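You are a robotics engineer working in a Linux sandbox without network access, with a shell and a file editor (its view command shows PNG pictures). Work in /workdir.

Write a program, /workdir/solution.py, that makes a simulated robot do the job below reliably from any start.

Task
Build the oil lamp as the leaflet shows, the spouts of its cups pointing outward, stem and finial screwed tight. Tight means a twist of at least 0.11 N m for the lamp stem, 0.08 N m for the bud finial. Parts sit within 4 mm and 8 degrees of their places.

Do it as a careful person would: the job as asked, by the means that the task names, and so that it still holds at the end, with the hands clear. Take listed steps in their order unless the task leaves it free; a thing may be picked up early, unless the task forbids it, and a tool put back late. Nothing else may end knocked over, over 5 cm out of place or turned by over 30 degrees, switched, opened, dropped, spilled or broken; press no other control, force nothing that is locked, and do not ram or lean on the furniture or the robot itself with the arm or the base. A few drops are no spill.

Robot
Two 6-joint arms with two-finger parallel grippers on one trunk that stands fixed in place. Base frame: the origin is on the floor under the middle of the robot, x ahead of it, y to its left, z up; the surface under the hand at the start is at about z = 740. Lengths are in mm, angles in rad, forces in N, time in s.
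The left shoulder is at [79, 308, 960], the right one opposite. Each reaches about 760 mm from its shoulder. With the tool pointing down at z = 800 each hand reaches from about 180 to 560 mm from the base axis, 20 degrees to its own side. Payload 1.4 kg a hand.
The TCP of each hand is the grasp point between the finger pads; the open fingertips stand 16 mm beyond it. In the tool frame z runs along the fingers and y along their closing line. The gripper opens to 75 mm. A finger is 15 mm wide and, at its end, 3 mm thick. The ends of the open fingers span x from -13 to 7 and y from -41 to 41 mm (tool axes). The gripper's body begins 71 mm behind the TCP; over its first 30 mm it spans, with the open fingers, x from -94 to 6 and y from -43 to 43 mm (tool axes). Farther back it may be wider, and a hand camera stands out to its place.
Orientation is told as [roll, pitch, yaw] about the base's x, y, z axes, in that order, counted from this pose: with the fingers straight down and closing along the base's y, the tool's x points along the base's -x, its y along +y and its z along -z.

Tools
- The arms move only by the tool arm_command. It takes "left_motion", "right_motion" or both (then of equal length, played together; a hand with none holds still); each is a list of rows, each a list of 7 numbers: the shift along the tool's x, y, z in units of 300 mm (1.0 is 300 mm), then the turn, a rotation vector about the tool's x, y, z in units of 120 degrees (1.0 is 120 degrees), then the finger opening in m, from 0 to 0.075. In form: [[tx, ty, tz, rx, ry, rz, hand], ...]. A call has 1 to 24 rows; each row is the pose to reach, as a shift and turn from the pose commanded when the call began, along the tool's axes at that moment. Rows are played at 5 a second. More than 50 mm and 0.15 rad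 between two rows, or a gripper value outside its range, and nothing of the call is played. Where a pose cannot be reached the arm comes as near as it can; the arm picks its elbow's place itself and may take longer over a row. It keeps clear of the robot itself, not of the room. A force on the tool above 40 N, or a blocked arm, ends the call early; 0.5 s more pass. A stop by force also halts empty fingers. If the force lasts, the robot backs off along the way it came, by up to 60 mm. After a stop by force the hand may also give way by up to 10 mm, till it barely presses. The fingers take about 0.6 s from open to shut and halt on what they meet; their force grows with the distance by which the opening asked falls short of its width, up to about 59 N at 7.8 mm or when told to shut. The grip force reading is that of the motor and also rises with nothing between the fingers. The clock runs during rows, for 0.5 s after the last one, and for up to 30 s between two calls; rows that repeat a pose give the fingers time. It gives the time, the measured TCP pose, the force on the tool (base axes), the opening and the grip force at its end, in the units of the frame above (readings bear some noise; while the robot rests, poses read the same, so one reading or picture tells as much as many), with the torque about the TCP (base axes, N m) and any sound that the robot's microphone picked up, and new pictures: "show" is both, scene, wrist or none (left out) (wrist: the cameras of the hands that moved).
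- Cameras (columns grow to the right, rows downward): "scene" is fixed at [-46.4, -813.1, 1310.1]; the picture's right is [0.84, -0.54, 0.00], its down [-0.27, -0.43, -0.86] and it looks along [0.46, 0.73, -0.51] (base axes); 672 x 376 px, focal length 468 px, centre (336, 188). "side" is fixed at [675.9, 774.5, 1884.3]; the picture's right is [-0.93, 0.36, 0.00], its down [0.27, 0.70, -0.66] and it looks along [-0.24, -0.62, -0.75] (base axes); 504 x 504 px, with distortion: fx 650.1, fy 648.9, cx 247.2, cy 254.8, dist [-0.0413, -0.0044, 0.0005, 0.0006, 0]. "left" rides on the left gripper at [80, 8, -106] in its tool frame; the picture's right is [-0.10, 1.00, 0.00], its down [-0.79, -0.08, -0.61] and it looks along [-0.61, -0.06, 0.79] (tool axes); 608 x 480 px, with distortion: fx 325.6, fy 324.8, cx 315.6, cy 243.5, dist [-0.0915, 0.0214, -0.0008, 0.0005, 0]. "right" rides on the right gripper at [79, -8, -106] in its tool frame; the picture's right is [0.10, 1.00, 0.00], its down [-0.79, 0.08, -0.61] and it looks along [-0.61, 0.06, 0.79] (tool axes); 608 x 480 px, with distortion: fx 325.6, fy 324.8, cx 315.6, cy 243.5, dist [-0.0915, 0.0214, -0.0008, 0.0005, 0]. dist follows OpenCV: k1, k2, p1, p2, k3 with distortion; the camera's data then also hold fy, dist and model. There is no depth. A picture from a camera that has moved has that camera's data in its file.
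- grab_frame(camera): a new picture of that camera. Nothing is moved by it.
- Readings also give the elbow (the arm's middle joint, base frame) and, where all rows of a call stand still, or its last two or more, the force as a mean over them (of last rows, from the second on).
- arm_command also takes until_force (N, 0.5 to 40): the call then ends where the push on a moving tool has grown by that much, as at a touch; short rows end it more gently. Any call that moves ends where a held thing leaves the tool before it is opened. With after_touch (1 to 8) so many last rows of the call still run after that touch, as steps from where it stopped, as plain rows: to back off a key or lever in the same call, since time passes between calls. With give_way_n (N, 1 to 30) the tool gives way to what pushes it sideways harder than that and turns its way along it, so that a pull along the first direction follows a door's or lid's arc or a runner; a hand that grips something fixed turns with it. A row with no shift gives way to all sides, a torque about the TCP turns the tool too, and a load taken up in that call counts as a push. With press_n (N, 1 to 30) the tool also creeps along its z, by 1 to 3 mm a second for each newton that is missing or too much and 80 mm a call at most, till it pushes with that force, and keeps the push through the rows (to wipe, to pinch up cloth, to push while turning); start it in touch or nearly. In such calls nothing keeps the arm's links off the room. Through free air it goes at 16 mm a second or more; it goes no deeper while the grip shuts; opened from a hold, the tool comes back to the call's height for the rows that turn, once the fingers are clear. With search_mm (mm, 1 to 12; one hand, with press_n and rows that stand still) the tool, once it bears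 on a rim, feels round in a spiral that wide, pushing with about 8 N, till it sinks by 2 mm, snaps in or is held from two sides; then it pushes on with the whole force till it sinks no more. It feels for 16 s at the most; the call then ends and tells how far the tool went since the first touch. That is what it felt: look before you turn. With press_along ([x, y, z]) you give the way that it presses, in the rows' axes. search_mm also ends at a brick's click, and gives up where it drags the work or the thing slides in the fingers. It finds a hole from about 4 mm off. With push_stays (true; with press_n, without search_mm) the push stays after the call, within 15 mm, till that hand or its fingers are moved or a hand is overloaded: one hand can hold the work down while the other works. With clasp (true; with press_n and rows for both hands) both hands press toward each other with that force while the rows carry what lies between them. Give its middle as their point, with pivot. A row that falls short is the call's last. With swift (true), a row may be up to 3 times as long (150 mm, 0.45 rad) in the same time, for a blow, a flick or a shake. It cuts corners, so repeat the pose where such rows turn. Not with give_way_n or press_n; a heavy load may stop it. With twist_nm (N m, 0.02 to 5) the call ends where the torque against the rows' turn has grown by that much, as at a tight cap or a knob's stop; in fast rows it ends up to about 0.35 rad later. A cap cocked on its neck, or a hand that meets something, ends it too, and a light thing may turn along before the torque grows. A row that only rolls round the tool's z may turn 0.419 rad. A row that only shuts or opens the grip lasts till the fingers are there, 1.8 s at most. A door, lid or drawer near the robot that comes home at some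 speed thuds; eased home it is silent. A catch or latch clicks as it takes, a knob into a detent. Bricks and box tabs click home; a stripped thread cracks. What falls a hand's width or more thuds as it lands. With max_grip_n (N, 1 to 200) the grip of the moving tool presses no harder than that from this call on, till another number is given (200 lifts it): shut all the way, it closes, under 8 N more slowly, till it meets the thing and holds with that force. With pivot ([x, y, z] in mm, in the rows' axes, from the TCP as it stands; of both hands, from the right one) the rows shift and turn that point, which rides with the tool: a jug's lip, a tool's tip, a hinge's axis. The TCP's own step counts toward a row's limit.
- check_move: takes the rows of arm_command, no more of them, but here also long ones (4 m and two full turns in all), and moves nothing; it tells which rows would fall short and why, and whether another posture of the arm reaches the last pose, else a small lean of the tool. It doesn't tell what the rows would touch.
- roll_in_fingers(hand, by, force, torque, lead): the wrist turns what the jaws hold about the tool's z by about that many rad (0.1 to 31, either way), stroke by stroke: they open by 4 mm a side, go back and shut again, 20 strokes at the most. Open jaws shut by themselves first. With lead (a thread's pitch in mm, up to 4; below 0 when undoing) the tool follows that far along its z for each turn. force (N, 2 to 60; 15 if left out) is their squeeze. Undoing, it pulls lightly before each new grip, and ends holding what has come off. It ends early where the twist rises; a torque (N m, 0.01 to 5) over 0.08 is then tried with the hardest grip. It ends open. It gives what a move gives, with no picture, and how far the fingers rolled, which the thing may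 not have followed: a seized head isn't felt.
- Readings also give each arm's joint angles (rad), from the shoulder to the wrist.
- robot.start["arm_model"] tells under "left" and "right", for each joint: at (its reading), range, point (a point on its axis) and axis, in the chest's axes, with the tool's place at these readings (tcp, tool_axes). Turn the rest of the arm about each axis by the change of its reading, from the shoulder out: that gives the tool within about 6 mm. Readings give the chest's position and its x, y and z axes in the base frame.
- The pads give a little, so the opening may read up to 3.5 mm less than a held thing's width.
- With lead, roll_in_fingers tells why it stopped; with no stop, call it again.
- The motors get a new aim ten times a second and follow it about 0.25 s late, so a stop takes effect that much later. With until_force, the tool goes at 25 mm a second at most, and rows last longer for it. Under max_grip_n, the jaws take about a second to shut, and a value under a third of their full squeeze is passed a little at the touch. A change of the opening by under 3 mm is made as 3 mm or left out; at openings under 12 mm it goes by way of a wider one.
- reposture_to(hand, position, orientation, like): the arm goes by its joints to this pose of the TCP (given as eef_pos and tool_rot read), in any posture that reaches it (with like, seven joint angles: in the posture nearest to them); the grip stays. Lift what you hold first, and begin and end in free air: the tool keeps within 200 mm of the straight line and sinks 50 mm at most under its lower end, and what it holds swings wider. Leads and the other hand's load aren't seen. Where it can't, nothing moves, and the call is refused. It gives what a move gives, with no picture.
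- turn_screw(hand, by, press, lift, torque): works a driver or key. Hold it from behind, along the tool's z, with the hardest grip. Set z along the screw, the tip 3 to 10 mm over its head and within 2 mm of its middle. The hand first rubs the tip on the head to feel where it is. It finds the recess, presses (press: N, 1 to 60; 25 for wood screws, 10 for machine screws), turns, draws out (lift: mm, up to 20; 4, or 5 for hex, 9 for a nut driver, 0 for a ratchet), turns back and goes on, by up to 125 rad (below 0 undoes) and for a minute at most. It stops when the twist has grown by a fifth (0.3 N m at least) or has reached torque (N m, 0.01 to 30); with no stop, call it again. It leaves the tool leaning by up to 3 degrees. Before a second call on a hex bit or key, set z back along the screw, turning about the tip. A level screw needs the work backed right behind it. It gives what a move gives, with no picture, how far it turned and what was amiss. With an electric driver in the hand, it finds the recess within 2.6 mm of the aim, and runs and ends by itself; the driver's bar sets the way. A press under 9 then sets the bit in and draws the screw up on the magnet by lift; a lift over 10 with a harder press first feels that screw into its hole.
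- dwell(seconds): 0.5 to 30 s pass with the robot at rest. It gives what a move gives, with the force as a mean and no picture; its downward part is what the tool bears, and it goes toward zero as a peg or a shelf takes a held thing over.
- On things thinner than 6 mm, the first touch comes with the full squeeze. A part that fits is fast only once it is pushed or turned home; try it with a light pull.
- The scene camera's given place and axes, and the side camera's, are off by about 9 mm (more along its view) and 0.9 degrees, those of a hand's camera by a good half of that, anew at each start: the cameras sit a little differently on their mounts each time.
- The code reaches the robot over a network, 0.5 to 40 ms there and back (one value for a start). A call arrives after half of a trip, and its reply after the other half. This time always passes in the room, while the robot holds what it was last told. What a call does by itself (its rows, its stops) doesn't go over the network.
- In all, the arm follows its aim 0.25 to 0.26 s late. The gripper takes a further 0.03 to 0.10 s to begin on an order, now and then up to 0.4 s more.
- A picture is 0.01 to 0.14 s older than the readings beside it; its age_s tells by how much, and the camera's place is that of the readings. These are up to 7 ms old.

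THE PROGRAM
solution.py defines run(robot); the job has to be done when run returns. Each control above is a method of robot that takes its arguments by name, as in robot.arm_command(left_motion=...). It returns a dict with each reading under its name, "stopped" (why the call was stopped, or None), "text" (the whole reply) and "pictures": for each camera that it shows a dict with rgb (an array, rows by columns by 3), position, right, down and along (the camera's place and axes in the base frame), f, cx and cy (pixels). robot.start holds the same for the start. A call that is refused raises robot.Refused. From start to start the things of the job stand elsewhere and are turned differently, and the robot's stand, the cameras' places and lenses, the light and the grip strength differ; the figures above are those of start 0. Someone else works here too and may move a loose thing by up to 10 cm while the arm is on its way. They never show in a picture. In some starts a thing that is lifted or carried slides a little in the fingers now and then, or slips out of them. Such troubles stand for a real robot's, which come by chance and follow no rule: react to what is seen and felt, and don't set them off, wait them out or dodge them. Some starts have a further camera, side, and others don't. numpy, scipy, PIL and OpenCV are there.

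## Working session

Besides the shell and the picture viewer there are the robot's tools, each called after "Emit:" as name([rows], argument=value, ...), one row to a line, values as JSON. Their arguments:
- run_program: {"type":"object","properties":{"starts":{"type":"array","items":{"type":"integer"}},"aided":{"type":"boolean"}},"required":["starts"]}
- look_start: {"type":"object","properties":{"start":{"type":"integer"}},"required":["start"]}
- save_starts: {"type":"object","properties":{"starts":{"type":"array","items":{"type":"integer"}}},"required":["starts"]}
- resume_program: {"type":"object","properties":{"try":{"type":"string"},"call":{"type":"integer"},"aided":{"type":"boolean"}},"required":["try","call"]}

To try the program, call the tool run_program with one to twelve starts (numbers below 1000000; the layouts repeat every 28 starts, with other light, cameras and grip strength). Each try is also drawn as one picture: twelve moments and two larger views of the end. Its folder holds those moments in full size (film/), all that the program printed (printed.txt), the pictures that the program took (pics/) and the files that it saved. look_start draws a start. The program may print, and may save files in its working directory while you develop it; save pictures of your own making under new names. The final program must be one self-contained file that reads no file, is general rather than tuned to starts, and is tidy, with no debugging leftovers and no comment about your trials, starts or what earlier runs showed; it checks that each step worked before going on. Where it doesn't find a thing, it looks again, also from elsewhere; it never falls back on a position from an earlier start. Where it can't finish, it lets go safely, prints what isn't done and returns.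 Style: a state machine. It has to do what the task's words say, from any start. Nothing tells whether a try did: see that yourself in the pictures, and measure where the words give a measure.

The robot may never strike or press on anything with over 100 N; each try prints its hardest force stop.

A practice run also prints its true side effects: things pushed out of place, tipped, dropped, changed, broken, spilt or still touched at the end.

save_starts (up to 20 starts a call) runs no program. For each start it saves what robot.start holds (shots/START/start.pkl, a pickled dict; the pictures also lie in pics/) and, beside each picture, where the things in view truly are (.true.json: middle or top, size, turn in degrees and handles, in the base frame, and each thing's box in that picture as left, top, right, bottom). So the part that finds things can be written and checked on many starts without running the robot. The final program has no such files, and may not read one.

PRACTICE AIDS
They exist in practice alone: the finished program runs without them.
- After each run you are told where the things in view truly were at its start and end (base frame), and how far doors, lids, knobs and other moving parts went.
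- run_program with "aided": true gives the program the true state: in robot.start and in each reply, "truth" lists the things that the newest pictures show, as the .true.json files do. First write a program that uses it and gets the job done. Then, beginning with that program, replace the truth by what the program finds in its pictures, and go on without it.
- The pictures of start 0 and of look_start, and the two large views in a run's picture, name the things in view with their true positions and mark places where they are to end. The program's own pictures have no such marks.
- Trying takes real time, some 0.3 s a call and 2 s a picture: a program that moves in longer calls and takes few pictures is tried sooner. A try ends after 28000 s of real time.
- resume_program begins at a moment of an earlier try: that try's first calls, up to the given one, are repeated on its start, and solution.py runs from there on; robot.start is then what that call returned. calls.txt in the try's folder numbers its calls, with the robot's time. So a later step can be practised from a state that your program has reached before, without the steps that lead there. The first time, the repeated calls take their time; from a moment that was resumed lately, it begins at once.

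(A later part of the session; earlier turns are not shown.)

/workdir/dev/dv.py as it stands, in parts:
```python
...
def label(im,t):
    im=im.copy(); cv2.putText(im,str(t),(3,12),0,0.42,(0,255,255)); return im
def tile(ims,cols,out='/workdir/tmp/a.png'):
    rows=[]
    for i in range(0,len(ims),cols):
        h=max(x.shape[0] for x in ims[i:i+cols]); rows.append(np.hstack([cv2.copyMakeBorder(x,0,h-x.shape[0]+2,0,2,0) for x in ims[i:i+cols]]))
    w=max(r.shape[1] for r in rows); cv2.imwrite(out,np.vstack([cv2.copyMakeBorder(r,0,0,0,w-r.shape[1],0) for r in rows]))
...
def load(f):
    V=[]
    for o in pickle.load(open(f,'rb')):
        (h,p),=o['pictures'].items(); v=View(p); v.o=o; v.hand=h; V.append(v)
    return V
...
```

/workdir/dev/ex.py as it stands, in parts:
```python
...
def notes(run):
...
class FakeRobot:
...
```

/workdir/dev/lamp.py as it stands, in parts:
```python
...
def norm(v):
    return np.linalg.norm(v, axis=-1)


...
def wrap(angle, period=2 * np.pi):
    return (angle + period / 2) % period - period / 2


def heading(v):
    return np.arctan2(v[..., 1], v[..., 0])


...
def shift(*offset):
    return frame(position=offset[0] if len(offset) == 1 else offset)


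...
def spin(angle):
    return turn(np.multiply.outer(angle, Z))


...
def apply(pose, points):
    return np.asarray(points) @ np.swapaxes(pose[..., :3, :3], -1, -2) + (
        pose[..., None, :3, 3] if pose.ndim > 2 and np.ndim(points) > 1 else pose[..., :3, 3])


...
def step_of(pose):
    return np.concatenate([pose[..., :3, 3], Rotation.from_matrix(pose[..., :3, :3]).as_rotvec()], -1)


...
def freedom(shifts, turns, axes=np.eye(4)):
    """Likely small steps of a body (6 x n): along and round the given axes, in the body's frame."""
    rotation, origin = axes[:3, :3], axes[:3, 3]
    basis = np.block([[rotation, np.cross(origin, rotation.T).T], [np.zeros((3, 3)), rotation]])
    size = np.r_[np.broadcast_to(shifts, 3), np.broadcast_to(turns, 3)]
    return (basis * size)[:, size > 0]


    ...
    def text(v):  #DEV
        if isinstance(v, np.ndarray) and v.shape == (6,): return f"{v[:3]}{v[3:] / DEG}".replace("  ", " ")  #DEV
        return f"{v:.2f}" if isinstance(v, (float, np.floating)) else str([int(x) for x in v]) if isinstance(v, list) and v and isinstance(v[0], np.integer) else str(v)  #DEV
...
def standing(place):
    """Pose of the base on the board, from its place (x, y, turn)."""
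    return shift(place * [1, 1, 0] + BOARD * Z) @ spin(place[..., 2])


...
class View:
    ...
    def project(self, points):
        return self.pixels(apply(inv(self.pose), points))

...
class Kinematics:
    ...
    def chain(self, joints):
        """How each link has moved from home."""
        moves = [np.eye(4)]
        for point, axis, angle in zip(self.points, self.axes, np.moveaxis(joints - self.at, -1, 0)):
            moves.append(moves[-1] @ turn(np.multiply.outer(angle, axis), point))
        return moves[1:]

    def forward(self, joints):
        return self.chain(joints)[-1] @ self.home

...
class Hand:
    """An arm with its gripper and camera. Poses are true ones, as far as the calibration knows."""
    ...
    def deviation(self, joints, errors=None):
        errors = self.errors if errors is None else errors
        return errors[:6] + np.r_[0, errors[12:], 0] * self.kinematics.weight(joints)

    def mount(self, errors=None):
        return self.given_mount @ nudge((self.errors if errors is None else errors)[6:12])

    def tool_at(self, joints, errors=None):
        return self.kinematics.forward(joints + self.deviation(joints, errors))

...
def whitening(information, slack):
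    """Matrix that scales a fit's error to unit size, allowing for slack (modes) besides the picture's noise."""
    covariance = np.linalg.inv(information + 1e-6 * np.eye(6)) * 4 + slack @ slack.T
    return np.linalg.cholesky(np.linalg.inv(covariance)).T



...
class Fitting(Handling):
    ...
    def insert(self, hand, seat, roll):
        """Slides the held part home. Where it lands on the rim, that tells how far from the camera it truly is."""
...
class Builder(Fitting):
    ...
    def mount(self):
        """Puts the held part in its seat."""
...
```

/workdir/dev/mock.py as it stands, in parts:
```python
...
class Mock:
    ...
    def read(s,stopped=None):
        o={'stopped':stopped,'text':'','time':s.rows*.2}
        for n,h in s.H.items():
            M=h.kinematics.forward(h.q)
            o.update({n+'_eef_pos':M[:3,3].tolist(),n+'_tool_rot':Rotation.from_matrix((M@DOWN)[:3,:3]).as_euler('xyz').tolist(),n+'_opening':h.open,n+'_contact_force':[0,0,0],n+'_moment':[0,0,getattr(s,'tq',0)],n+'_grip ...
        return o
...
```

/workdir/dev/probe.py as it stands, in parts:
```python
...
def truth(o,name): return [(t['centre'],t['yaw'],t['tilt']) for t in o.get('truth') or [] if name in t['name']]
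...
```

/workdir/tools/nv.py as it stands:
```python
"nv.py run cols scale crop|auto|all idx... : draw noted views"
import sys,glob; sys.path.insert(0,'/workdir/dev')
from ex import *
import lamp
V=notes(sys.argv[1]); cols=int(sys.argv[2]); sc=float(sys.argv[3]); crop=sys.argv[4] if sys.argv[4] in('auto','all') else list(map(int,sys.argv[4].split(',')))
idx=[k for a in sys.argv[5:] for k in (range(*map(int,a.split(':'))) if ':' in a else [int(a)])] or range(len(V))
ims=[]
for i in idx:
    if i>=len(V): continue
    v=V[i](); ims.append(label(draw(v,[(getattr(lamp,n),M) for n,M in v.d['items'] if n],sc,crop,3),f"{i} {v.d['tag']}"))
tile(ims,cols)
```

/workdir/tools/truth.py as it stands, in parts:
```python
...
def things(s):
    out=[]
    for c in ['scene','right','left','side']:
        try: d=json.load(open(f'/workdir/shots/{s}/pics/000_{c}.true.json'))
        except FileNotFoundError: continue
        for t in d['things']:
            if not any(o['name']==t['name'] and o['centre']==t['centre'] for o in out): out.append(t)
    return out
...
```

View /workdir/tmp/a.png

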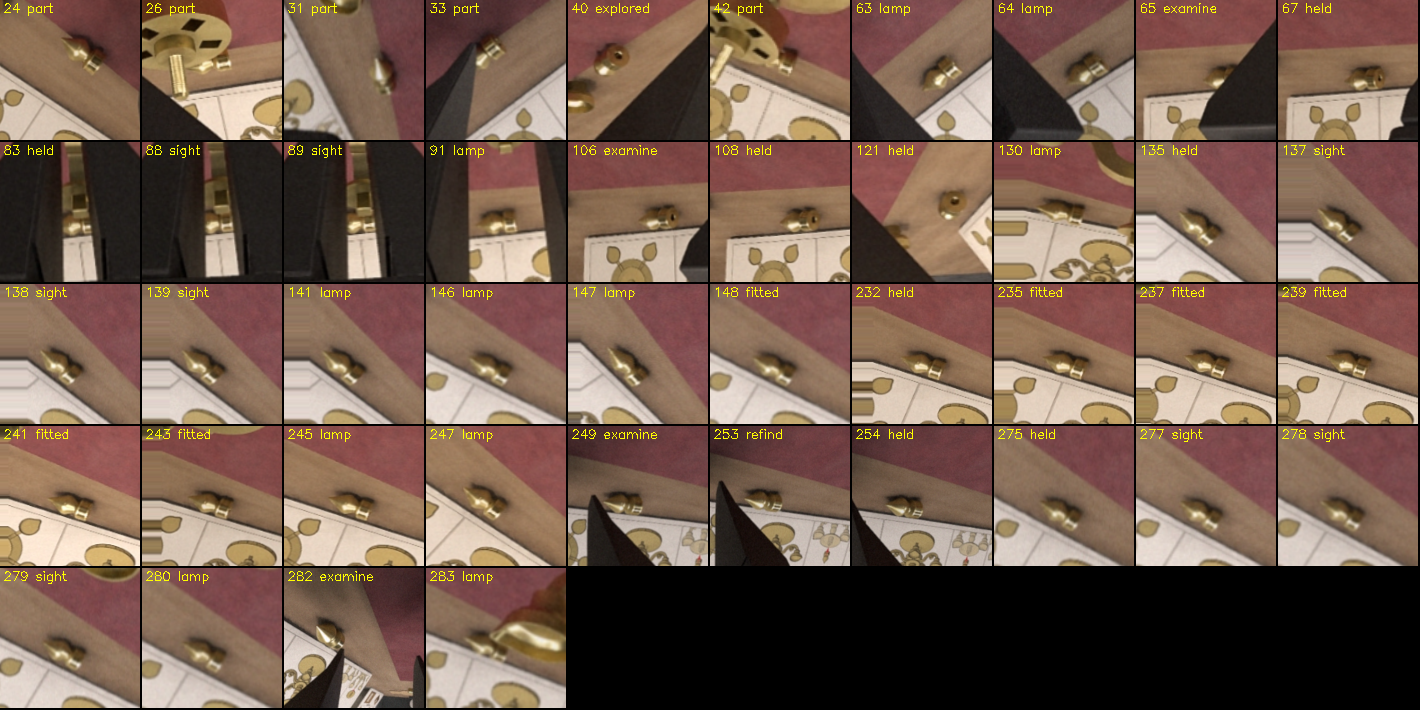

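```bash
cd /workdir && sed -n 92,154p runs/043_start94/out.txt | grep -v "moving\|board\|STATE" | cut -c1-150; python tools/nv.py 043_start94 4 0.6 0,0,608,480 47 49 53 55 59 61 62 63
```

```text
29s clear cup [305.43 -28.18 763.84] 0.00 inf 2.00
29s examine#45 cup 0.48 [ 0.44 -3.08 -0.78][-1.5 -0.18 1.45]
31s retilt#46 cup 0.48 0.41 [313.27 -21.48 762.98] 60.11 -155.11
35s retilt#47 cup 0.48 0.41 [313.29 -21.44 762.96] 60.29 -154.93
35s anew#48 cup 0.48 [303.75 -26.04 762.86] 1.43
35s refind#49 cup 0.42 206 [ 0.83 -0.74 -0.17][-0.48 -0.16 -0.5 ]
35s at grasp [-1.99 -0.02 -0.99][-0.03 -0.74 -0.09] [-0.3, -0.3, 2.0]
35s grip 40.90
35s held#50 0.43 0.43 222 [0.66 0.1 0.04][-0.33 0.45 -0.1 ]
36s set down cup right [ 368.29 -257.07  749.  ] 0.00 0.12 38
36s held#51 0.53 0.53 226 [-0.06 0.01 -0.32][ 0.61 -0.87 -0.09]
36s down [ 0.76 -0.98 -1.76][-0.04 -0.15 -0.15] [-1.2, -0.9, 3.7]
36s examine#52 cup 0.60 [0.99 0.81 1.58][-0.71 -0.55 -0.33]
37s clear collar [327.19  87.19 760.83] 0.00 inf 2.07
37s examine#53 collar 0.66 [ 3.08 0.93 -1.74][-0.98 -0.39 0.63]
37s refind#54 collar 0.62 234 [ 0.38 -0.71 -0.44][-0.05 -0.17 0. ]
37s at grasp [3.37 0.31 0.01][-0.15 0.37 0.08] [-3.5, -5.4, 1.1]
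37s grip 22.90
37s held#55 0.55 0.57 214 [-2.18 0.06 -0.63][-0.4 -0.16 -0.04]
37s set down collar right [ 521.57 -198.32  749.  ] 0.00 0.25 32
38s held#56 0.56 0.57 213 [ 0.72 0.14 -1.66][0.03 1.62 0.27]
38s down [ 4.59 0.58 -0.95][ 0.21 -0.67 0.13] [0.5, 0.6, -0.3]
38s examine#57 collar 0.68 [-0.37 -2.56 -1.4 ][-1.47 1.09 -1.42]
40s clear stem [429.66 201.75 758.78] 0.65 2.01 5.08
40s examine#58 stem 0.60 [-0.95 -2.89 -1.36][-0.08 0.79 0.13]
40s refind#59 stem 0.58 213 [ 0.02 -0.08 0.46][-0.2 -0.06 0. ]
40s at grasp [0.98 0.2 0.24][ 0.05 0.09 -0.26] [-0.2, -0.7, 1.5]
40s grip 22.10
40s held#60 0.54 0.54 210 [ 0.75 -0.08 0.37][-0.03 0.45 0.05]
42s set down stem left [421.33 251.48 762.58] 92.70 2.48 57
42s held#61 0.60 0.60 211 [ 0.06 -0.01 -0.19][ 0.13 0.05 -0.18]
43s down [ 1.1 -0.15 1.38][ 0.24 -0.09 -0.03] [-0.1, -0.9, 2.9]
43s examine#62 stem 0.66 [ 0.16 -0.16 -0.27][-0.27 -0.26 -0.07]
43s stroke base right 3.30 0.00 1.00
43s lamp#63 0.59 529 [-0.92 0.19 -2.05][-0.17 -0.02 0.36]
43s at grasp [-1.08 1.08 1.07][-0.14 -0.03 0.21] [0.1, 0.3, 1.5]
43s grip 59.50
43s swept [-0.12, 0.39, 0.2] [6.8, 0.7, 0.7]
44s lamp#64 0.53 539 [0.24 0.49 1.76][ 0.18 -0.01 0.54]
44s turned 0.00 [-114.83   64.7     0.  ] 0.27 [-104.35   55.05    4.25]
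44s plan arm [505.11 141.03 778.28] left True 0.00 0.51 0.00 0.18 0.00
```

View /workdir/tmp/a.png

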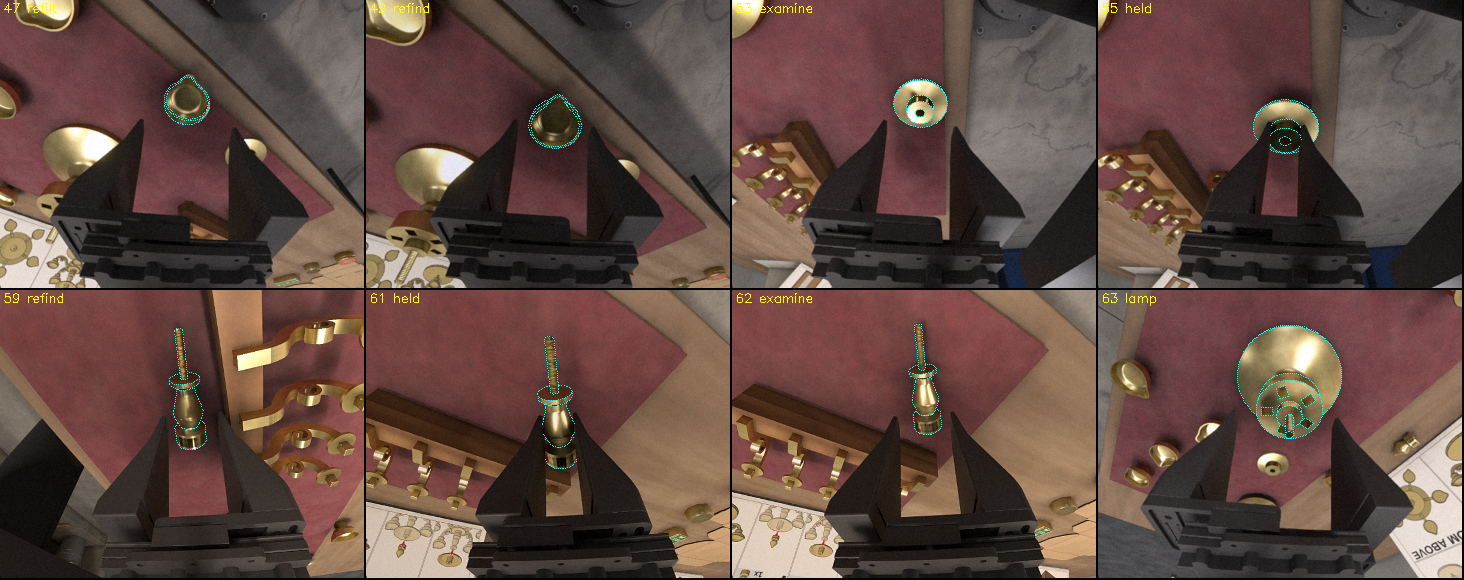

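```bash
cd /workdir && cat > tmp/t.py <<'E'
import sys,pickle; sys.path.insert(0,'dev')
from ex import *
V=notes('043_start94'); A=V[24]().d['items'][0][1]; B=V[291]().d['items'][0][1]; last=None; ims=[]
for i in range(38,66):
    v=V[i]()
    if last is not None and np.allclose(v.joints,last): continue
    last=v.joints
    c=(apply(A,FINIAL.centre)+apply(B,FINIAL.centre))/2
    s=apply(inv(v.pose),c)
    if s[2]<50: continue
    u=v.project(c[None])[0]
    if -20<u[0]<628 and -20<u[1]<500:
        r=int(90*325/s[2]); im=cv2.getRectSubPix(v.rgb[:,:,::-1].copy(),(2*r,2*r),tuple(map(float,u)))
        ims.append(label(cv2.resize(im,(200,200)),f"{i} {v.d['tag']}"))
print(len(ims)); tile(ims,7)
E
python tmp/t.py
```

```text
15
```

View /workdir/tmp/a.png

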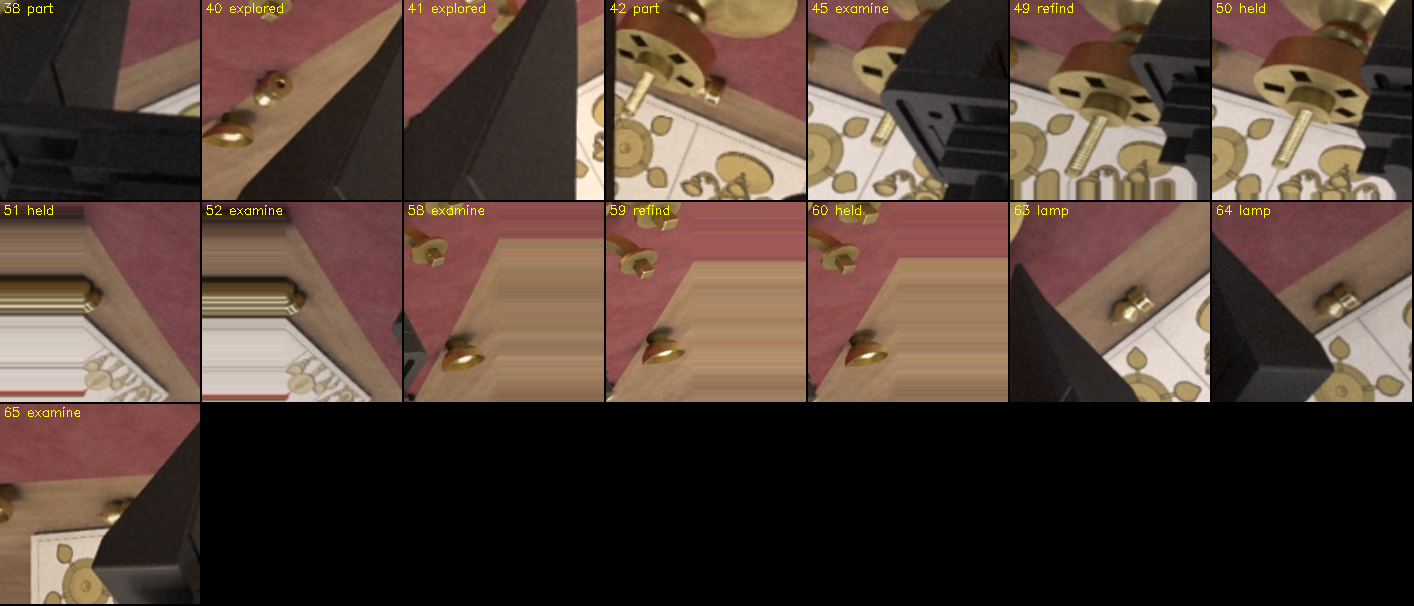

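```bash
cd /workdir && cat tools/layout.py; cat tools/truth.py | head -30; cat > tmp/t.py <<'E'
import sys,glob,re; sys.path.insert(0,'tools')
import truth, numpy as np
for run in sorted(glob.glob('runs/03[6-9]_start*')+glob.glob('runs/04[0-3]_start*')):
    s=int(run.split('start')[1]); b=[t['centre'] for t in truth.things(s%28) if 'base' in t['name']][0]
    try: L=[l for l in open(run+'/out.txt') if ' errors ' in l][:2]
    except: continue
    out=[]
    for l in L:
        p=np.array(re.findall(r'\[([^\[\]]*)\]\s*$',l)[0].split(),float); j=re.findall(r'\[([^\[\]]*)\]',l)[0]
        out.append(f"{l.split()[2][0]} {(p[:2]-b[:2]).round()} [{j}]")
    print(s,b[:2],*out)
E
python tmp/t.py
```

```text
"layout.py start : true places at the start of a layout"
import json,glob,sys
for s in sys.argv[1:]:
    seen={}
    for f in glob.glob(f'/workdir/shots/{int(s)%28}/pics/*.true.json'):
        d=json.load(open(f))
        for t in (d if isinstance(d,list) else d.get('things',d)):
            if 'centre' in t: seen[(t['name'],tuple(map(int,t['centre'])))]=t.get('yaw')
    print(s,'; '.join(f"{k[0].split()[-1]} {k[1]} {v}" for k,v in sorted(seen.items())))
import json,glob,sys
def things(s):
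    out=[]
    for c in ['scene','right','left','side']:
        try: d=json.load(open(f'/workdir/shots/{s}/pics/000_{c}.true.json'))
        except FileNotFoundError: continue
        for t in d['things']:
            if not any(o['name']==t['name'] and o['centre']==t['centre'] for o in out): out.append(t)
    return out
if __name__=='__main__':
    for s in map(int,sys.argv[1:]):
        print('--',s)
        for t in sorted(things(s),key=lambda t:t['name']):
            print('  ',t['name'],t['centre'],t['size'],t['yaw'],t['tilt'],t['foot_top_z'],{k:v for k,v in t.items() if k not in('name','centre','size','yaw','tilt','foot_top_z','box')} or '')
29 [475.0, 50.0] r [-14.   2.] [0.0, 0.49, 0.31, 3.37, 0.01, 1.13] l [-9. -2.] [1.18, -0.69, 0.52, 0.43, 1.53, -1.6]Traceback (most recent call last):
  File "/workdir/tmp/t.py", line 4, in <module>
    s=int(run.split('start')[1]); b=[t['centre'] for t in truth.things(s%28) if 'base' in t['name']][0]
                                    ~~~~~~~~~~~~~~~~~~~~~~~~~~~~~~~~~~~~~~~~~~~~~~~~~~~~~~~~~~~~~~~~^^^
IndexError: list index out of range
```

```bash
cd /workdir && sed -i "s/b=\[t\['centre'\] for t in truth.things(s%28) if 'base' in t\['name'\]\]\[0\]/b=([t['centre'] for t in truth.things(s%28) if 'base' in t['name']]+[[0,0]])[0]/" tmp/t.py && python tmp/t.py | cut -c1-170
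```

```text
29 [475.0, 50.0] r [-14.   2.] [0.0, 0.49, 0.31, 3.37, 0.01, 1.13] l [-9. -2.] [1.18, -0.69, 0.52, 0.43, 1.53, -1.6]
33 [0, 0] r [ 519. -107.] [0.0, -0.34, 0.37, 1.25, 1.1, -5.52] l [ 522. -110.] [1.02, -0.33, 0.63, -1.22, -0.16, 4.76]
47 [442.0, -371.0] r [-1.  1.] [-0.0, -0.34, -0.37, 0.38, 0.18, 2.09] l [-1.  1.] [0.0, 0.0, 0.0, 0.0, 0.0, 0.0]
55 [375.0, 50.0] r [ 0. -2.] [0.0, -0.59, 0.51, -0.4, 1.6, 2.57] l [-2. -1.] [-0.69, 0.35, -0.38, 0.73, -0.99, 1.04]
28 [375.0, -100.0] r [ 1. -0.] [-0.0, 0.08, -0.08, 0.08, 0.39, -0.48] l [ 1. -1.] [-1.02, -0.33, 0.16, 0.54, -2.79, 0.25]
31 [475.0, 50.0] r [ 4. -6.] [0.0, -0.78, 0.72, -1.11, 2.08, -0.06] l [-12.  12.] [-1.31, 1.09, -0.14, 4.59, 1.09, -3.27]
35 [425.0, 0.0] r [10. -5.] [0.0, -0.35, -0.34, -1.66, 1.59, -1.95] l [-3. 10.] [-0.99, 0.82, -0.23, 2.71, 1.65, -1.02]
43 [475.0, 50.0] r [-14.   1.] [-0.0, 0.75, 0.16, 2.78, -0.39, -2.19] l [-12.   0.] [0.61, 0.19, 0.31, 2.17, 1.6, 0.67]
54 [0, 0] r [503.  -0.] [-0.0, 0.75, 0.15, 5.23, -0.48, -0.22] l [509.  -7.] [0.97, -0.22, 0.58, 2.2, 1.33, 2.24]
75 [442.0, -371.0] r [ 0. -0.] [-0.0, 0.05, -0.21, 0.37, 0.38, 2.44] l [1. 6.] [-0.67, 1.11, 0.07, 2.87, 3.0, -3.88]
43 [475.0, 50.0]
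75 [442.0, -371.0]
75 [442.0, -371.0]
75 [442.0, -371.0]
103 [442.0, -371.0] r [-1. -1.] [-0.0, -0.01, -0.16, 0.32, 0.19, 1.69] l [-1.  5.] [-0.71, 0.95, -0.33, 2.99, 2.75, -4.31]
40 [425.0, 0.0] r [-1. -4.] [-0.0, -0.09, 0.18, 0.68, 1.93, 1.88] l [-3. -2.] [-0.07, 0.12, 0.18, 0.77, -0.64, -0.1]
49 [475.0, 50.0] r [19. -3.] [0.0, -0.03, -0.44, -3.1, 1.85, -0.62] l [ 5. 14.] [-1.04, 0.16, -0.06, 0.38, 2.19, 0.68]
57 [475.0, 50.0] r [-16.   3.] [-0.0, 0.33, 0.17, 3.62, -0.35, 0.23] l [-9. -4.] [1.25, -0.2, 0.13, 1.04, 1.35, -1.4]
71 [475.0, 50.0] r [-17.   4.] [-0.0, 0.69, -0.0, 3.04, -0.77, -2.6] l [-12.  -0.] [0.63, 0.13, 0.32, 2.46, 1.51, 0.45]
82 [0, 0] r [506.   8.] [-0.0, 1.8, -0.7, 6.02, -1.09, -1.07] l [513.  -3.] [0.38, -0.18, 0.4, 2.16, 1.38, 2.69]
100 [475.0, -100.0] r [ 2. -5.] [-0.0, -0.18, -0.3, -0.52, 0.43, -6.14] l [-1.  2.] [-0.16, 0.57, -0.05, 0.47, -0.13, -1.88]
104 [375.0, -50.0] r [10. -4.] [0.0, -0.12, -0.06, -1.85, 1.08, -5.33] l [5. 2.] [-0.94, 0.44, -0.35, 0.34, -0.2, 2.89]
106 [475.0, 100.0] r [ 4. -3.] [-0.0, 0.35, -0.37, -0.17, 0.78, -1.96] l [-6.  8.] [-0.34, 0.29, -0.12, 2.56, 1.97, 1.07]
109 [425.0, -100.0] r [12. -2.] [-0.0, -0.31, -0.38, -1.92, 1.88, 3.33] l [9. 4.] [0.25, -0.47, 0.01, -1.41, 2.18, 1.41]
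110 [0, 0] r [504.   6.] [0.0, 1.48, -0.43, 5.7, -1.17, -1.52] l [511.  -3.] [0.53, -0.48, 0.47, 2.33, 1.41, 2.92]
131 [442.0, -371.0] r [-0.  1.] [0.0, 0.18, -0.36, 0.57, 0.22, 1.94] l [-0.  5.] [-0.7, 0.97, -0.31, 3.13, 2.75, -4.02]
93 [375.0, 0.0] r [-1. -4.] [-0.0, -0.06, 0.11, 0.64, 1.54, -1.99] l [-10.   4.] [-0.86, 0.68, -0.05, 3.78, -0.03, -0.12]
94 [475.0, -50.0] r [-22.   5.] [-0.0, 0.72, 0.42, 4.43, -1.29, -2.65] l [ -7. -16.] [3.08, -1.11, 0.38, -2.45, 2.38, 1.13]
```

```bash
cd /workdir && cat > tmp/calset.py <<'E'
import sys,pickle,glob,re; sys.path.insert(0,'dev'); sys.path.insert(0,'tools')
from ex import *
import truth
out=[]
for run in sorted(glob.glob('runs/03[6-9]_start*')+glob.glob('runs/04[0-3]_start*')):
    name=run.split('/')[1]; s=int(run.split('start')[1])
    T=truth.things(s%28); board=[t for t in T if 'board' in t['name']]; base=[t['centre'] for t in T if 'base' in t['name']]
    if not base and board: base=[np.add(board[0]['centre'],[10,0,0])]
    try: text=open(run+'/out.txt').read().split(' board ')[0]
    except: continue
    if text.count(' errors ')<2 or not base: continue
    V=notes(name); S=[];F=[]
    for m in re.finditer(r'base#(\d+) (left|right) (\S+) (\d+)',text):
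        if float(m[3])<0.45: continue
        v=V[int(m[1])](); g=v.d['items'][0][1]
        f=fit(v,BASE,g,freedom(1,.005,shift(0,0,50)),searches=0)
        tw=heading(f.pose[:3,0])-(0 if s%28!=19 else -45*DEG); un=spin(wrap(tw,SLOTS[1])-tw); pose=f.pose@un; ax=np.kron(np.eye(2),un[:3,:3])
        S.append((m[2],v.joints,inv(v.pose)@pose,whitening(ax.T@f.information@ax,freedom(.5,.15*DEG,inv(pose)@v.tool))))
        if sum(h==m[2] for h,_,_ in F)<3:
            (sh,tool),v.blockers=v.blockers[0],[]
            f=fit(v,sh,tool,freedom([2,2,3],.3*DEG,inv(v.tool)@v.pose),searches=1)
            if f.score>.5: F.append((m[2],inv(v.pose)@f.pose,whitening(f.information,freedom(.3,.2*DEG))))
    out.append(dict(s=s,base=np.array(base[0][:2],float),S=S,F=F)); print(s,len(S),len(F),base[0],flush=True)
pickle.dump(out,open('tmp/calset.pkl','wb'))
E
python tmp/calset.py | tr '\n' ';'
```

```text
29 14 6 [475.0, 50.0, 805.0];47 7 3 [442.0, -371.0, 805.0];55 14 6 [375.0, 50.0, 805.0];28 14 6 [375.0, -100.0, 805.0];31 14 6 [475.0, 50.0, 805.0];35 14 6 [425.0, 0.0, 805.0];43 14 6 [475.0, 50.0, 805.0];75 14 6 [442.0, -371.0, 805.0];103 14 6 [442.0, -371.0, 805.0];40 14 6 [425.0, 0.0, 805.0];49 14 6 [475.0, 50.0, 805.0];57 14 6 [475.0, 50.0, 805.0];71 14 6 [475.0, 50.0, 805.0];100 14 6 [475.0, -100.0, 805.0];104 14 6 [375.0, -50.0, 805.0];106 14 6 [475.0, 100.0, 805.0];109 14 6 [425.0, -100.0, 805.0];131 14 6 [442.0, -371.0, 805.0];93 14 6 [375.0, 0.0, 805.0];94 14 6 [475.0, -50.0, 805.0];
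```

```bash
cd /workdir && cat > tmp/cal2.py <<'E'
import sys,pickle; sys.path.insert(0,'dev')
from ex import *
np.set_printoptions(precision=1,suppress=True,linewidth=220)
D=pickle.load(open('tmp/calset.pkl','rb'))
def hands(s):
    r=FakeRobot(pickle.load(open(f'shots/{s%28}/start.pkl','rb'))); return {n:Hand(r,n) for n in('left','right')}
def solve(d,h,spread,pin):
    S=[s[1:] for s in d['S'] if s[0]==h.name]
    if len(S)<5: return None
    q,L,W=(np.array(c) for c in zip(*S)); yaw=0 if d['s']%28!=19 else -45*DEG
    def mis(x,split=False):
        e=x[:16]*spread; p=np.r_[d['base']+x[16:18],yaw+x[18]]; B=standing(p)
        off=step_of(inv(L)@inv(h.tool_at(q,e)@h.mount(e))@B); off=(W@off[...,None])[...,0]
        fi=[w@step_of(inv(l)@inv(h.mount(e))) for n,l,w in d['F'] if n==h.name]
        if split: return (off**2).sum()
        return np.concatenate([x[:16],x[16:]*([2,2,300] if pin else [.01,.01,.01]),(off/(1+(norm(off)[:,None]/5)**2)**.25).ravel(),*fi])
    x=least_squares(mis,np.zeros(19),x_scale='jac').x; e=x[:16]*spread
    dt=(h.tool_at(q,e)-h.kinematics.forward(q))[:,:3,3].mean(0)
    dh=(h.tool_at(h.joints,e)-h.kinematics.forward(h.joints))[:3,3]
    return e,x[16:18],mis(x,True),dt,dh
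if __name__=='__main__':
  wide=np.r_[np.array([4,4,4,4,4,4])*DEG,5,5,7,[.5*DEG]*3,np.array([.05,.1,.3,.3])*DEG]
  for d in D:
    for h in hands(d['s']).values():
        a=solve(d,h,wide,True); b=solve(d,h,wide,False)
        if a: print(f"{d['s']:3} {d['s']%28:2}",h.name[0],'pin',a[0][:6]/DEG,a[0][12:]/DEG*10,f'{a[2]:.0f}','tcp',a[3],'home',a[4],'| free',b[0][1:4]/DEG,b[1],f'{b[2]:.0f}')
E
python tmp/cal2.py | sed 's/  */ /g'
```

```text
 29 1 l pin [ 0.4 1. -1.1 0.6 1.6 -1.7] [-0.4 0.6 7.7 -0. ] 99 tcp [-0.3 1.9 -1.5] home [1.2 3.5 0.1] | free [-0.9 0.7 0.4] [-3.8 6.2] 79
 29 1 r pin [-1.3 3.1 -2.3 3.5 -0.2 0.5] [-1.2 0.5 7.3 0.3] 75 tcp [ 0.2 -13. -10.2] home [-7.2 -1.8 0.6] | free [0.6 0.2 3.5] [-12.8 1.2] 60
 47 19 r pin [-0.1 -0.1 -0.6 0.3 0.2 1.9] [0.3 0.6 4.1 0.3] 43 tcp [-1.2 -0. 0.5] home [-1.1 1.3 1.5] | free [-0.3 -0.5 0.3] [-0.5 0.9] 42
 55 27 l pin [-0.9 0.7 -0.8 0.8 -1. 0.9] [-0.3 0.4 2.9 -0.3] 42 tcp [ 0.5 2.8 -0.9] home [-0.6 0.5 0.7] | free [ 0.6 -0.7 0.8] [-4. -4.4] 42
 55 27 r pin [ 0.2 -0.4 0.5 -0.4 1.6 2.5] [0.4 0.4 7.4 0.3] 115 tcp [-0.1 -4.6 -3.7] home [ 1.6 -1.7 -3.2] | free [-1. 1.1 -0.6] [-0.2 -2.3] 115
 28 0 l pin [-1.1 -0.6 0.5 0.5 -2.9 0.2] [ 0.6 -0.2 0. 0.2] 32 tcp [-2.1 2.9 -2.4] home [-2.3 -5. -0.5] | free [-0.3 0.2 0.5] [-6.1 -5.8] 33
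 28 0 r pin [ 0.1 -0. 0. 0.1 0.4 -0.6] [ 0. -0.2 4.3 0.5] 35 tcp [-0.4 -0.8 0.1] home [-0.2 -1. 0.4] | free [ 0.1 -0.1 0.1] [ 1. -0.4] 35
 31 3 l pin [-0.9 6.1 -5.6 5.5 0.9 -4.3] [-2. 0.5 7.7 -0.4] 172 tcp [ 2.7 11.3 -8.5] home [3.9 9.6 2.1] | free [ 1. -0.1 4.7] [-18.2 3.3] 74
 31 3 r pin [ 0.9 -0.8 0.9 -1.3 2.4 0.7] [ 0.2 0.1 4.4 -0. ] 125 tcp [-0.5 0.4 0.5] home [ 1.7 -1.1 -2.2] | free [-1.4 1.6 -1.3] [ 2.6 -6.3] 115
 35 7 l pin [-0.3 3.4 -2.8 3.1 1.5 -2. ] [-1.2 0.2 5.5 0.1] 66 tcp [ 1.9 7.8 -6.2] home [0.1 7.5 1.1] | free [ 0.7 -0.1 2.8] [-8.5 4.3] 38
 35 7 r pin [ 1.3 -1.5 0.9 -1.9 1.8 -1.2] [ 0.9 -0.2 2.8 -0.1] 68 tcp [-0.1 6. 2.2] home [ 0.9 3.1 -0.4] | free [-0.4 -0.4 -1.7] [ 9.4 -4.6] 49
 43 15 l pin [-0.2 3.4 -3. 2.7 1.6 0.1] [-1.2 0.5 7. -0.8] 86 tcp [ 1.4 6. -5.5] home [1.9 5. 0. ] | free [0.3 0.2 2.3] [-9.5 4.8] 54
 43 15 r pin [-1.1 3.7 -2.9 2.9 -0.5 -2.5] [-1.4 0.7 7.6 0.1] 53 tcp [ 2.1 -9.5 -9.7] home [-2.4 -4.8 -0.5] | free [ 1. -0.2 3. ] [-12.9 0.8] 39
 75 19 l pin [-0. 3.6 -2.8 4.2 3.6 -3.3] [-0.8 0.1 0.4 0.1] 291 tcp [ 7.6 10.5 -16.8] home [-5.9 12.1 1.6] | free [ 2. -1.8 5. ] [-4.2 8.7] 282
 75 19 r pin [ 0. 0. -0.2 0.4 0.4 2.4] [ 0.1 -0.2 4.2 0.2] 34 tcp [-1.1 0.4 0.7] home [-1.1 1.8 1.5] | free [ 0.1 -0.3 0.4] [ 0.3 -0.4] 34
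103 19 l pin [-0.2 3.3 -3.7 4.5 3.3 -3.8] [-0.3 0.4 0.9 0.2] 37 tcp [ 9.1 11.2 -16.9] home [-4.4 12.9 3.8] | free [ 1.9 -2.2 5. ] [-3. 9.] 28
103 19 r pin [ 0.1 0.4 -0.6 0.3 0.2 1.8] [-0.2 0.2 3. 0.1] 18 tcp [-0.1 0.8 0.1] home [0.2 0.9 0.9] | free [ 0.1 -0.3 0.3] [-1.4 -0.4] 18
 40 12 l pin [-0.5 0.5 -0.1 0.8 -0.7 -0.3] [-0. -0.3 2. -0.2] 32 tcp [-1.3 3. -3.1] home [-2.1 -1.1 -0.9] | free [0.2 0.2 0.8] [-2.8 -1.8] 32
 40 12 r pin [ 0.2 0.8 -0.6 0.8 2. 1.8] [-0.3 0.1 4. -0.2] 26 tcp [ 1. -3.6 -2.2] home [ 1.5 -2.8 -1.2] | free [-0.1 0.3 0.7] [-1.2 -3.3] 24
 49 21 l pin [ 0.6 1. -0.9 0.5 2.2 0.3] [-0.6 0.4 4.3 -0.2] 44 tcp [0.7 1.5 0.2] home [-1.4 3.4 1.5] | free [-0.3 0.4 0.3] [-1.3 5.8] 41
 49 21 r pin [ 1.8 -3.8 3.3 -3.5 2.4 0.8] [ 1.5 -0.7 -4.1 0.2] 90 tcp [-2.8 8.3 7.2] home [-0.5 4. -0.5] | free [-0. -0.5 -3.2] [18.1 -1.6] 37
 57 1 l pin [ 0.3 1.2 -1.4 1.3 1.4 -1.3] [-0.2 0.2 4.4 -0.6] 42 tcp [ 0.4 2.1 -1.4] home [1. 3.5 1. ] | free [-0.1 -0. 1.1] [-2.8 4.2] 33
 57 1 r pin [-1.4 3.4 -2.9 3.9 -0.5 -0.3] [-1.1 0.4 6.8 0.7] 95 tcp [ 1.5 -12.3 -9.8] home [-6. -2.7 1.7] | free [ 0.5 -0. 3.8] [-15. 1.6] 59
 71 15 l pin [-0.2 3.1 -2.8 2.9 1.4 -0.1] [-1.1 0.3 4.9 -0.6] 65 tcp [ 0.6 6.6 -5.2] home [0.4 5.4 0.5] | free [0.3 0.3 2.5] [-9.1 3.8] 34
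 71 15 r pin [-1.5 3.8 -3.2 3.2 -0.8 -2.5] [-1.3 0.6 7.6 0.4] 90 tcp [ 3.8 -11.4 -9.1] home [-2.5 -5.7 0.2] | free [ 1.1 -0.4 3.2] [-15.5 3.1] 57
100 16 l pin [-0.2 1.1 -0.6 0.6 -0.3 -2.2] [-0.6 -0.1 3. 0.2] 35 tcp [ 0.3 1.7 -2.4] home [ 0.1 1.7 -0.5] | free [0.2 0.3 0.5] [-4.2 0.3] 35
100 16 r pin [ 0.7 -0.2 -0.3 -0.5 0.5 -6. ] [ 0.3 0.1 2.6 -0.1] 30 tcp [1.2 3. 1.1] home [ 2.8 -1.8 0.8] | free [-0.2 -0.4 -0.5] [ 2.3 -4.4] 29
104 20 l pin [-0.3 -0.3 0.2 0.3 -0.3 2.7] [0.3 0.1 2.6 0.5] 43 tcp [-0.8 3. -2. ] home [-2.4 -3. -0.7] | free [ 0.3 -0.4 0.4] [-0.5 -3. ] 41
104 20 r pin [ 1.4 -2. 1.6 -2.2 1.1 -4.7] [ 1. -0.3 3.2 -0.1] 35 tcp [-1.9 4.5 1.3] home [-0.2 0.2 -1. ] | free [-0.2 0. -1.9] [ 9.9 -3.7] 19
106 22 l pin [ 0.2 3.1 -3. 3.1 1.9 0.4] [-1.3 0.5 5.8 -0.1] 74 tcp [-1.3 4.7 -1.9] home [-1.2 4.3 3.6] | free [ 0.3 -0.2 2.6] [-7.6 5.5] 31
106 22 r pin [ 0.7 0. -0.2 -0.2 1.2 -1.1] [ 0.3 -0.3 3.1 0.7] 65 tcp [-0.8 2.6 -0.2] home [ 2.3 -1.6 0.7] | free [ 0.6 -0.8 -0.2] [ 4.6 -1.8] 60
109 25 l pin [ 1.3 -1.4 1. -1.5 2.4 1.7] [0.5 0.1 1.2 0. ] 42 tcp [-2.2 -3.1 3.7] home [1.2 0.3 0.3] | free [-0.9 0.4 -1.5] [9.1 5.6] 41
109 25 r pin [ 1.1 -3.1 2. -2.3 2. 3.7] [ 1.7 -0.4 5.3 -0. ] 34 tcp [-0.4 2.7 3.3] home [1.1 2. 0.3] | free [-0.4 -0.4 -2. ] [11.4 -2. ] 13
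131 19 l pin [-0.1 3.4 -3.8 4.8 3.4 -3.4] [-0.2 0.2 0. 0.1] 40 tcp [ 8.1 10.6 -16.9] home [-4.6 12.3 4.5] | free [ 2.2 -2.4 5.2] [-1.3 8.3] 34
131 19 r pin [-0.1 0.4 -0.6 0.6 0.2 1.9] [-0.1 -0. 2.6 -0.3] 14 tcp [ 0.1 -0.7 0.7] home [-0.8 0.9 1.5] | free [ 0.4 -0.6 0.6] [-0. 0.5] 14
 93 9 l pin [-1.5 3.8 -2.9 4.3 -0.3 -1.3] [-1.5 0.6 0.9 -0.1] 40 tcp [ 2.4 10.9 -8.2] home [-2. 9. 0.8] | free [ 0.7 -0.2 3.9] [-14.2 0.5] 18
 93 9 r pin [ 0.4 1. -0.9 0.8 1.6 -1.7] [-0.3 0.2 3.2 0.2] 37 tcp [ 1.3 -2.7 -1.8] home [ 1. -3.9 -0.9] | free [-0.1 0.1 0.7] [-0.7 -4.2] 33
 94 10 l pin [ 1.6 -2.7 2.1 -2.7 2.9 2.2] [ 1.4 -0.5 -1. -0.3] 55 tcp [-1.1 -6.7 4.8] home [ 2.9 -2.6 -0.5] | free [-1.2 0.6 -2.6] [11.5 5.7] 44
 94 10 r pin [-1.9 5.5 -4.3 4.9 -1.3 -3. ] [-1.9 0.6 4.6 -0.5] 136 tcp [ 1.8 -11.7 -11.8] home [ 1.2 -8. -0.3] | free [1. 0.1 4.6] [-20.8 3.8] 45
```

```bash
cd /workdir && cat > tmp/cal3.py <<'E'
import sys,pickle; sys.path.insert(0,'tmp')
from cal2 import *
def fk(h,q,e,extra,mode):
    k=h.kinematics; qq=q+h.deviation(q,e); C=k.chain(qq); T=C[-1]@k.home
    if mode<0: return T
    R=np.eye(3) if mode==0 else C[mode-1][...,:3,:3]
    return shift(R@extra)@T
def solve(d,h,spread,mode):
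    S=[s[1:] for s in d['S'] if s[0]==h.name]
    if len(S)<5: return None
    q,L,W=(np.array(c) for c in zip(*S)); yaw=0 if d['s']%28!=19 else -45*DEG
    def mis(x,split=False):
        e=x[:16]*spread; B=standing(np.r_[d['base']+x[16:18],yaw+x[18]])
        off=step_of(inv(L)@inv(fk(h,q,e,x[19:]*15,mode)@h.mount(e))@B); off=(W@off[...,None])[...,0]
        fi=[w@step_of(inv(l)@inv(h.mount(e))) for n,l,w in d['F'] if n==h.name]
        return np.concatenate([x[:16],x[19:],x[16:19]*[2,2,300],(off/(1+(norm(off)[:,None]/5)**2)**.25).ravel(),*fi])
    r=least_squares(mis,np.zeros(22),x_scale='jac'); x=r.x; e=x[:16]*spread
    return e,x[19:]*15,2*r.cost,(fk(h,h.joints,e,x[19:]*15,mode)-h.kinematics.forward(h.joints))[:3,3]
if __name__=='__main__':
  sp=np.r_[np.array([1,1,1,3,2,3])*DEG,5,5,7,[.5*DEG]*3,np.array([.05,.1,.3,.3])*DEG]
  tot=0
  for d in D[::2]+D[-1:]:
    for h in hands(d['s']).values():
        R=[solve(d,h,sp,m) for m in (-1,0,1,2,3,4,5,6)]
        if R[0]: c=np.array([r[2] for r in R]); tot=tot+c; print(d['s'],h.name[0],c.round(),'m0',R[1][0][:6]/DEG,R[1][1],R[1][3],flush=True)
  print(tot)
E
python tmp/cal3.py | sed 's/  */ /g'
```

```text
29 l [86. 61. 58. 65. 69. 59. 59. 75.] m0 [ 0.5 0.7 0.8 -0.6 1.6 -1.5] [ 3.7 -1.8 7.6] [1.9 2.2 0.5]
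29 r [99. 62. 63. 72. 69. 67. 68. 80.] m0 [-0.1 0.8 0.2 3.3 0. 1.1] [12.9 -1.8 1.6] [-0.8 4.6 1.2]
55 l [49. 47. 47. 46. 47. 46. 46. 39.] m0 [-0.3 0.4 -0.4 0.7 -1. 1.2] [3.5 3. 0.4] [1.5 0.7 0.6]
55 r [106. 95. 87. 86. 97. 87. 85. 68.] m0 [ 0.4 0.7 1.3 -2. 1.6 2.6] [ 0.8 -1.4 9.8] [ 3. -1. -2.9]
31 l [208. 69. 74. 129. 83. 81. 78. 203.] m0 [-0.1 0.6 -0. 4.8 1. -3.9] [18.7 -3.7 -1.1] [ 3.4 11.4 1.2]
31 r [99. 81. 79. 82. 93. 80. 80. 71.] m0 [-0.3 1. 1.2 -2.5 2.2 0.2] [-8.1 6.4 11.3] [ 0.1 2.4 -0.3]
43 l [110. 54. 64. 82. 65. 72. 68. 89.] m0 [0.5 0.3 0.2 2.2 1.6 0.6] [11.9 -0.7 0.1] [ 2.2 3.7 -0.3]
43 r [88. 45. 39. 51. 45. 45. 45. 77.] m0 [-0.4 0.8 0. 2.9 -0.4 -2.1] [11.4 1.8 0.1] [ 0.1 4. -0.2]
103 l [53. 39. 39. 41. 37. 42. 42. 47.] m0 [ 0.1 0.4 -0.7 4.8 3.2 -3.8] [10.2 -8.8 -4.1] [-7. 0.6 2.2]
103 r [24. 22. 22. 23. 23. 22. 22. 22.] m0 [ 0.1 0.2 0.3 -0.3 0.2 1.8] [ 1.5 -0.3 3.2] [1.2 1.4 0.9]
49 l [49. 40. 40. 42. 42. 41. 40. 47.] m0 [0.7 0.1 0.3 0.1 2.1 0.3] [ 3.5 -0.8 1.6] [-0.2 -0.1 1.2]
49 r [109. 39. 40. 71. 43. 52. 53. 103.] m0 [-0.1 0.6 -0. -3.9 2. -0.3] [-20.9 3.8 5.2] [-2.7 7.5 -0.1]
71 l [87. 39. 43. 63. 42. 51. 49. 77.] m0 [0.2 0.4 0.2 2.4 1.5 0.2] [ 9.8 -2.1 0.9] [0.1 3.9 0.2]
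71 r [112. 54. 49. 68. 52. 59. 60. 103.] m0 [-1.2 0.8 -0.1 3.1 -0.7 -2.4] [9.4 4.6 0.1] [-3.3 4.6 0.1]
104 l [47. 42. 43. 44. 45. 44. 44. 34.] m0 [ 0.1 0.9 0.2 -0.4 -0.2 2.9] [0.9 3.8 4.6] [ 2.5 1.6 -0.1]
104 r [54. 25. 25. 38. 27. 34. 33. 50.] m0 [ 0. 0.2 0.7 -2.9 1.1 -5.2] [-10. 4.2 5.1] [-0.8 3.8 -0.8]
109 l [48. 41. 41. 46. 44. 43. 43. 44.] m0 [ 0.9 0.3 0.3 -2.1 2.3 1.6] [-5. 1.1 5.3] [0.8 4.3 1.5]
109 r [67. 15. 17. 53. 24. 28. 28. 59.] m0 [ 0.3 0.3 0.6 -3.2 1.9 3.3] [-10.6 0.6 7. ] [0.7 0.7 0.8]
93 l [78. 29. 31. 54. 38. 32. 31. 71.] m0 [ 0.2 0.5 0.1 3.8 -0.1 -0.4] [16.4 1.1 0.5] [1.4 7.7 1.1]
93 r [41. 33. 30. 32. 33. 31. 29. 34.] m0 [ 0.1 0.5 0.5 -0. 1.6 -1.9] [0.6 3.8 4.3] [ 0.7 -2.7 -0.7]
94 l [72. 43. 35. 49. 37. 42. 39. 66.] m0 [-0.1 0.1 0.5 -3.4 2.5 1.2] [-14.7 -6.1 6.5] [-1. -3.3 0.2]
94 r [159. 46. 63. 111. 63. 74. 75. 157.] m0 [-0.9 0.8 0.1 4.7 -1.3 -2.6] [17.9 1.4 -0.7] [ 1.8 -10.3 0.5]
[1846.1 1020.2 1028. 1347.3 1117.2 1133. 1118.8 1616.9]
```

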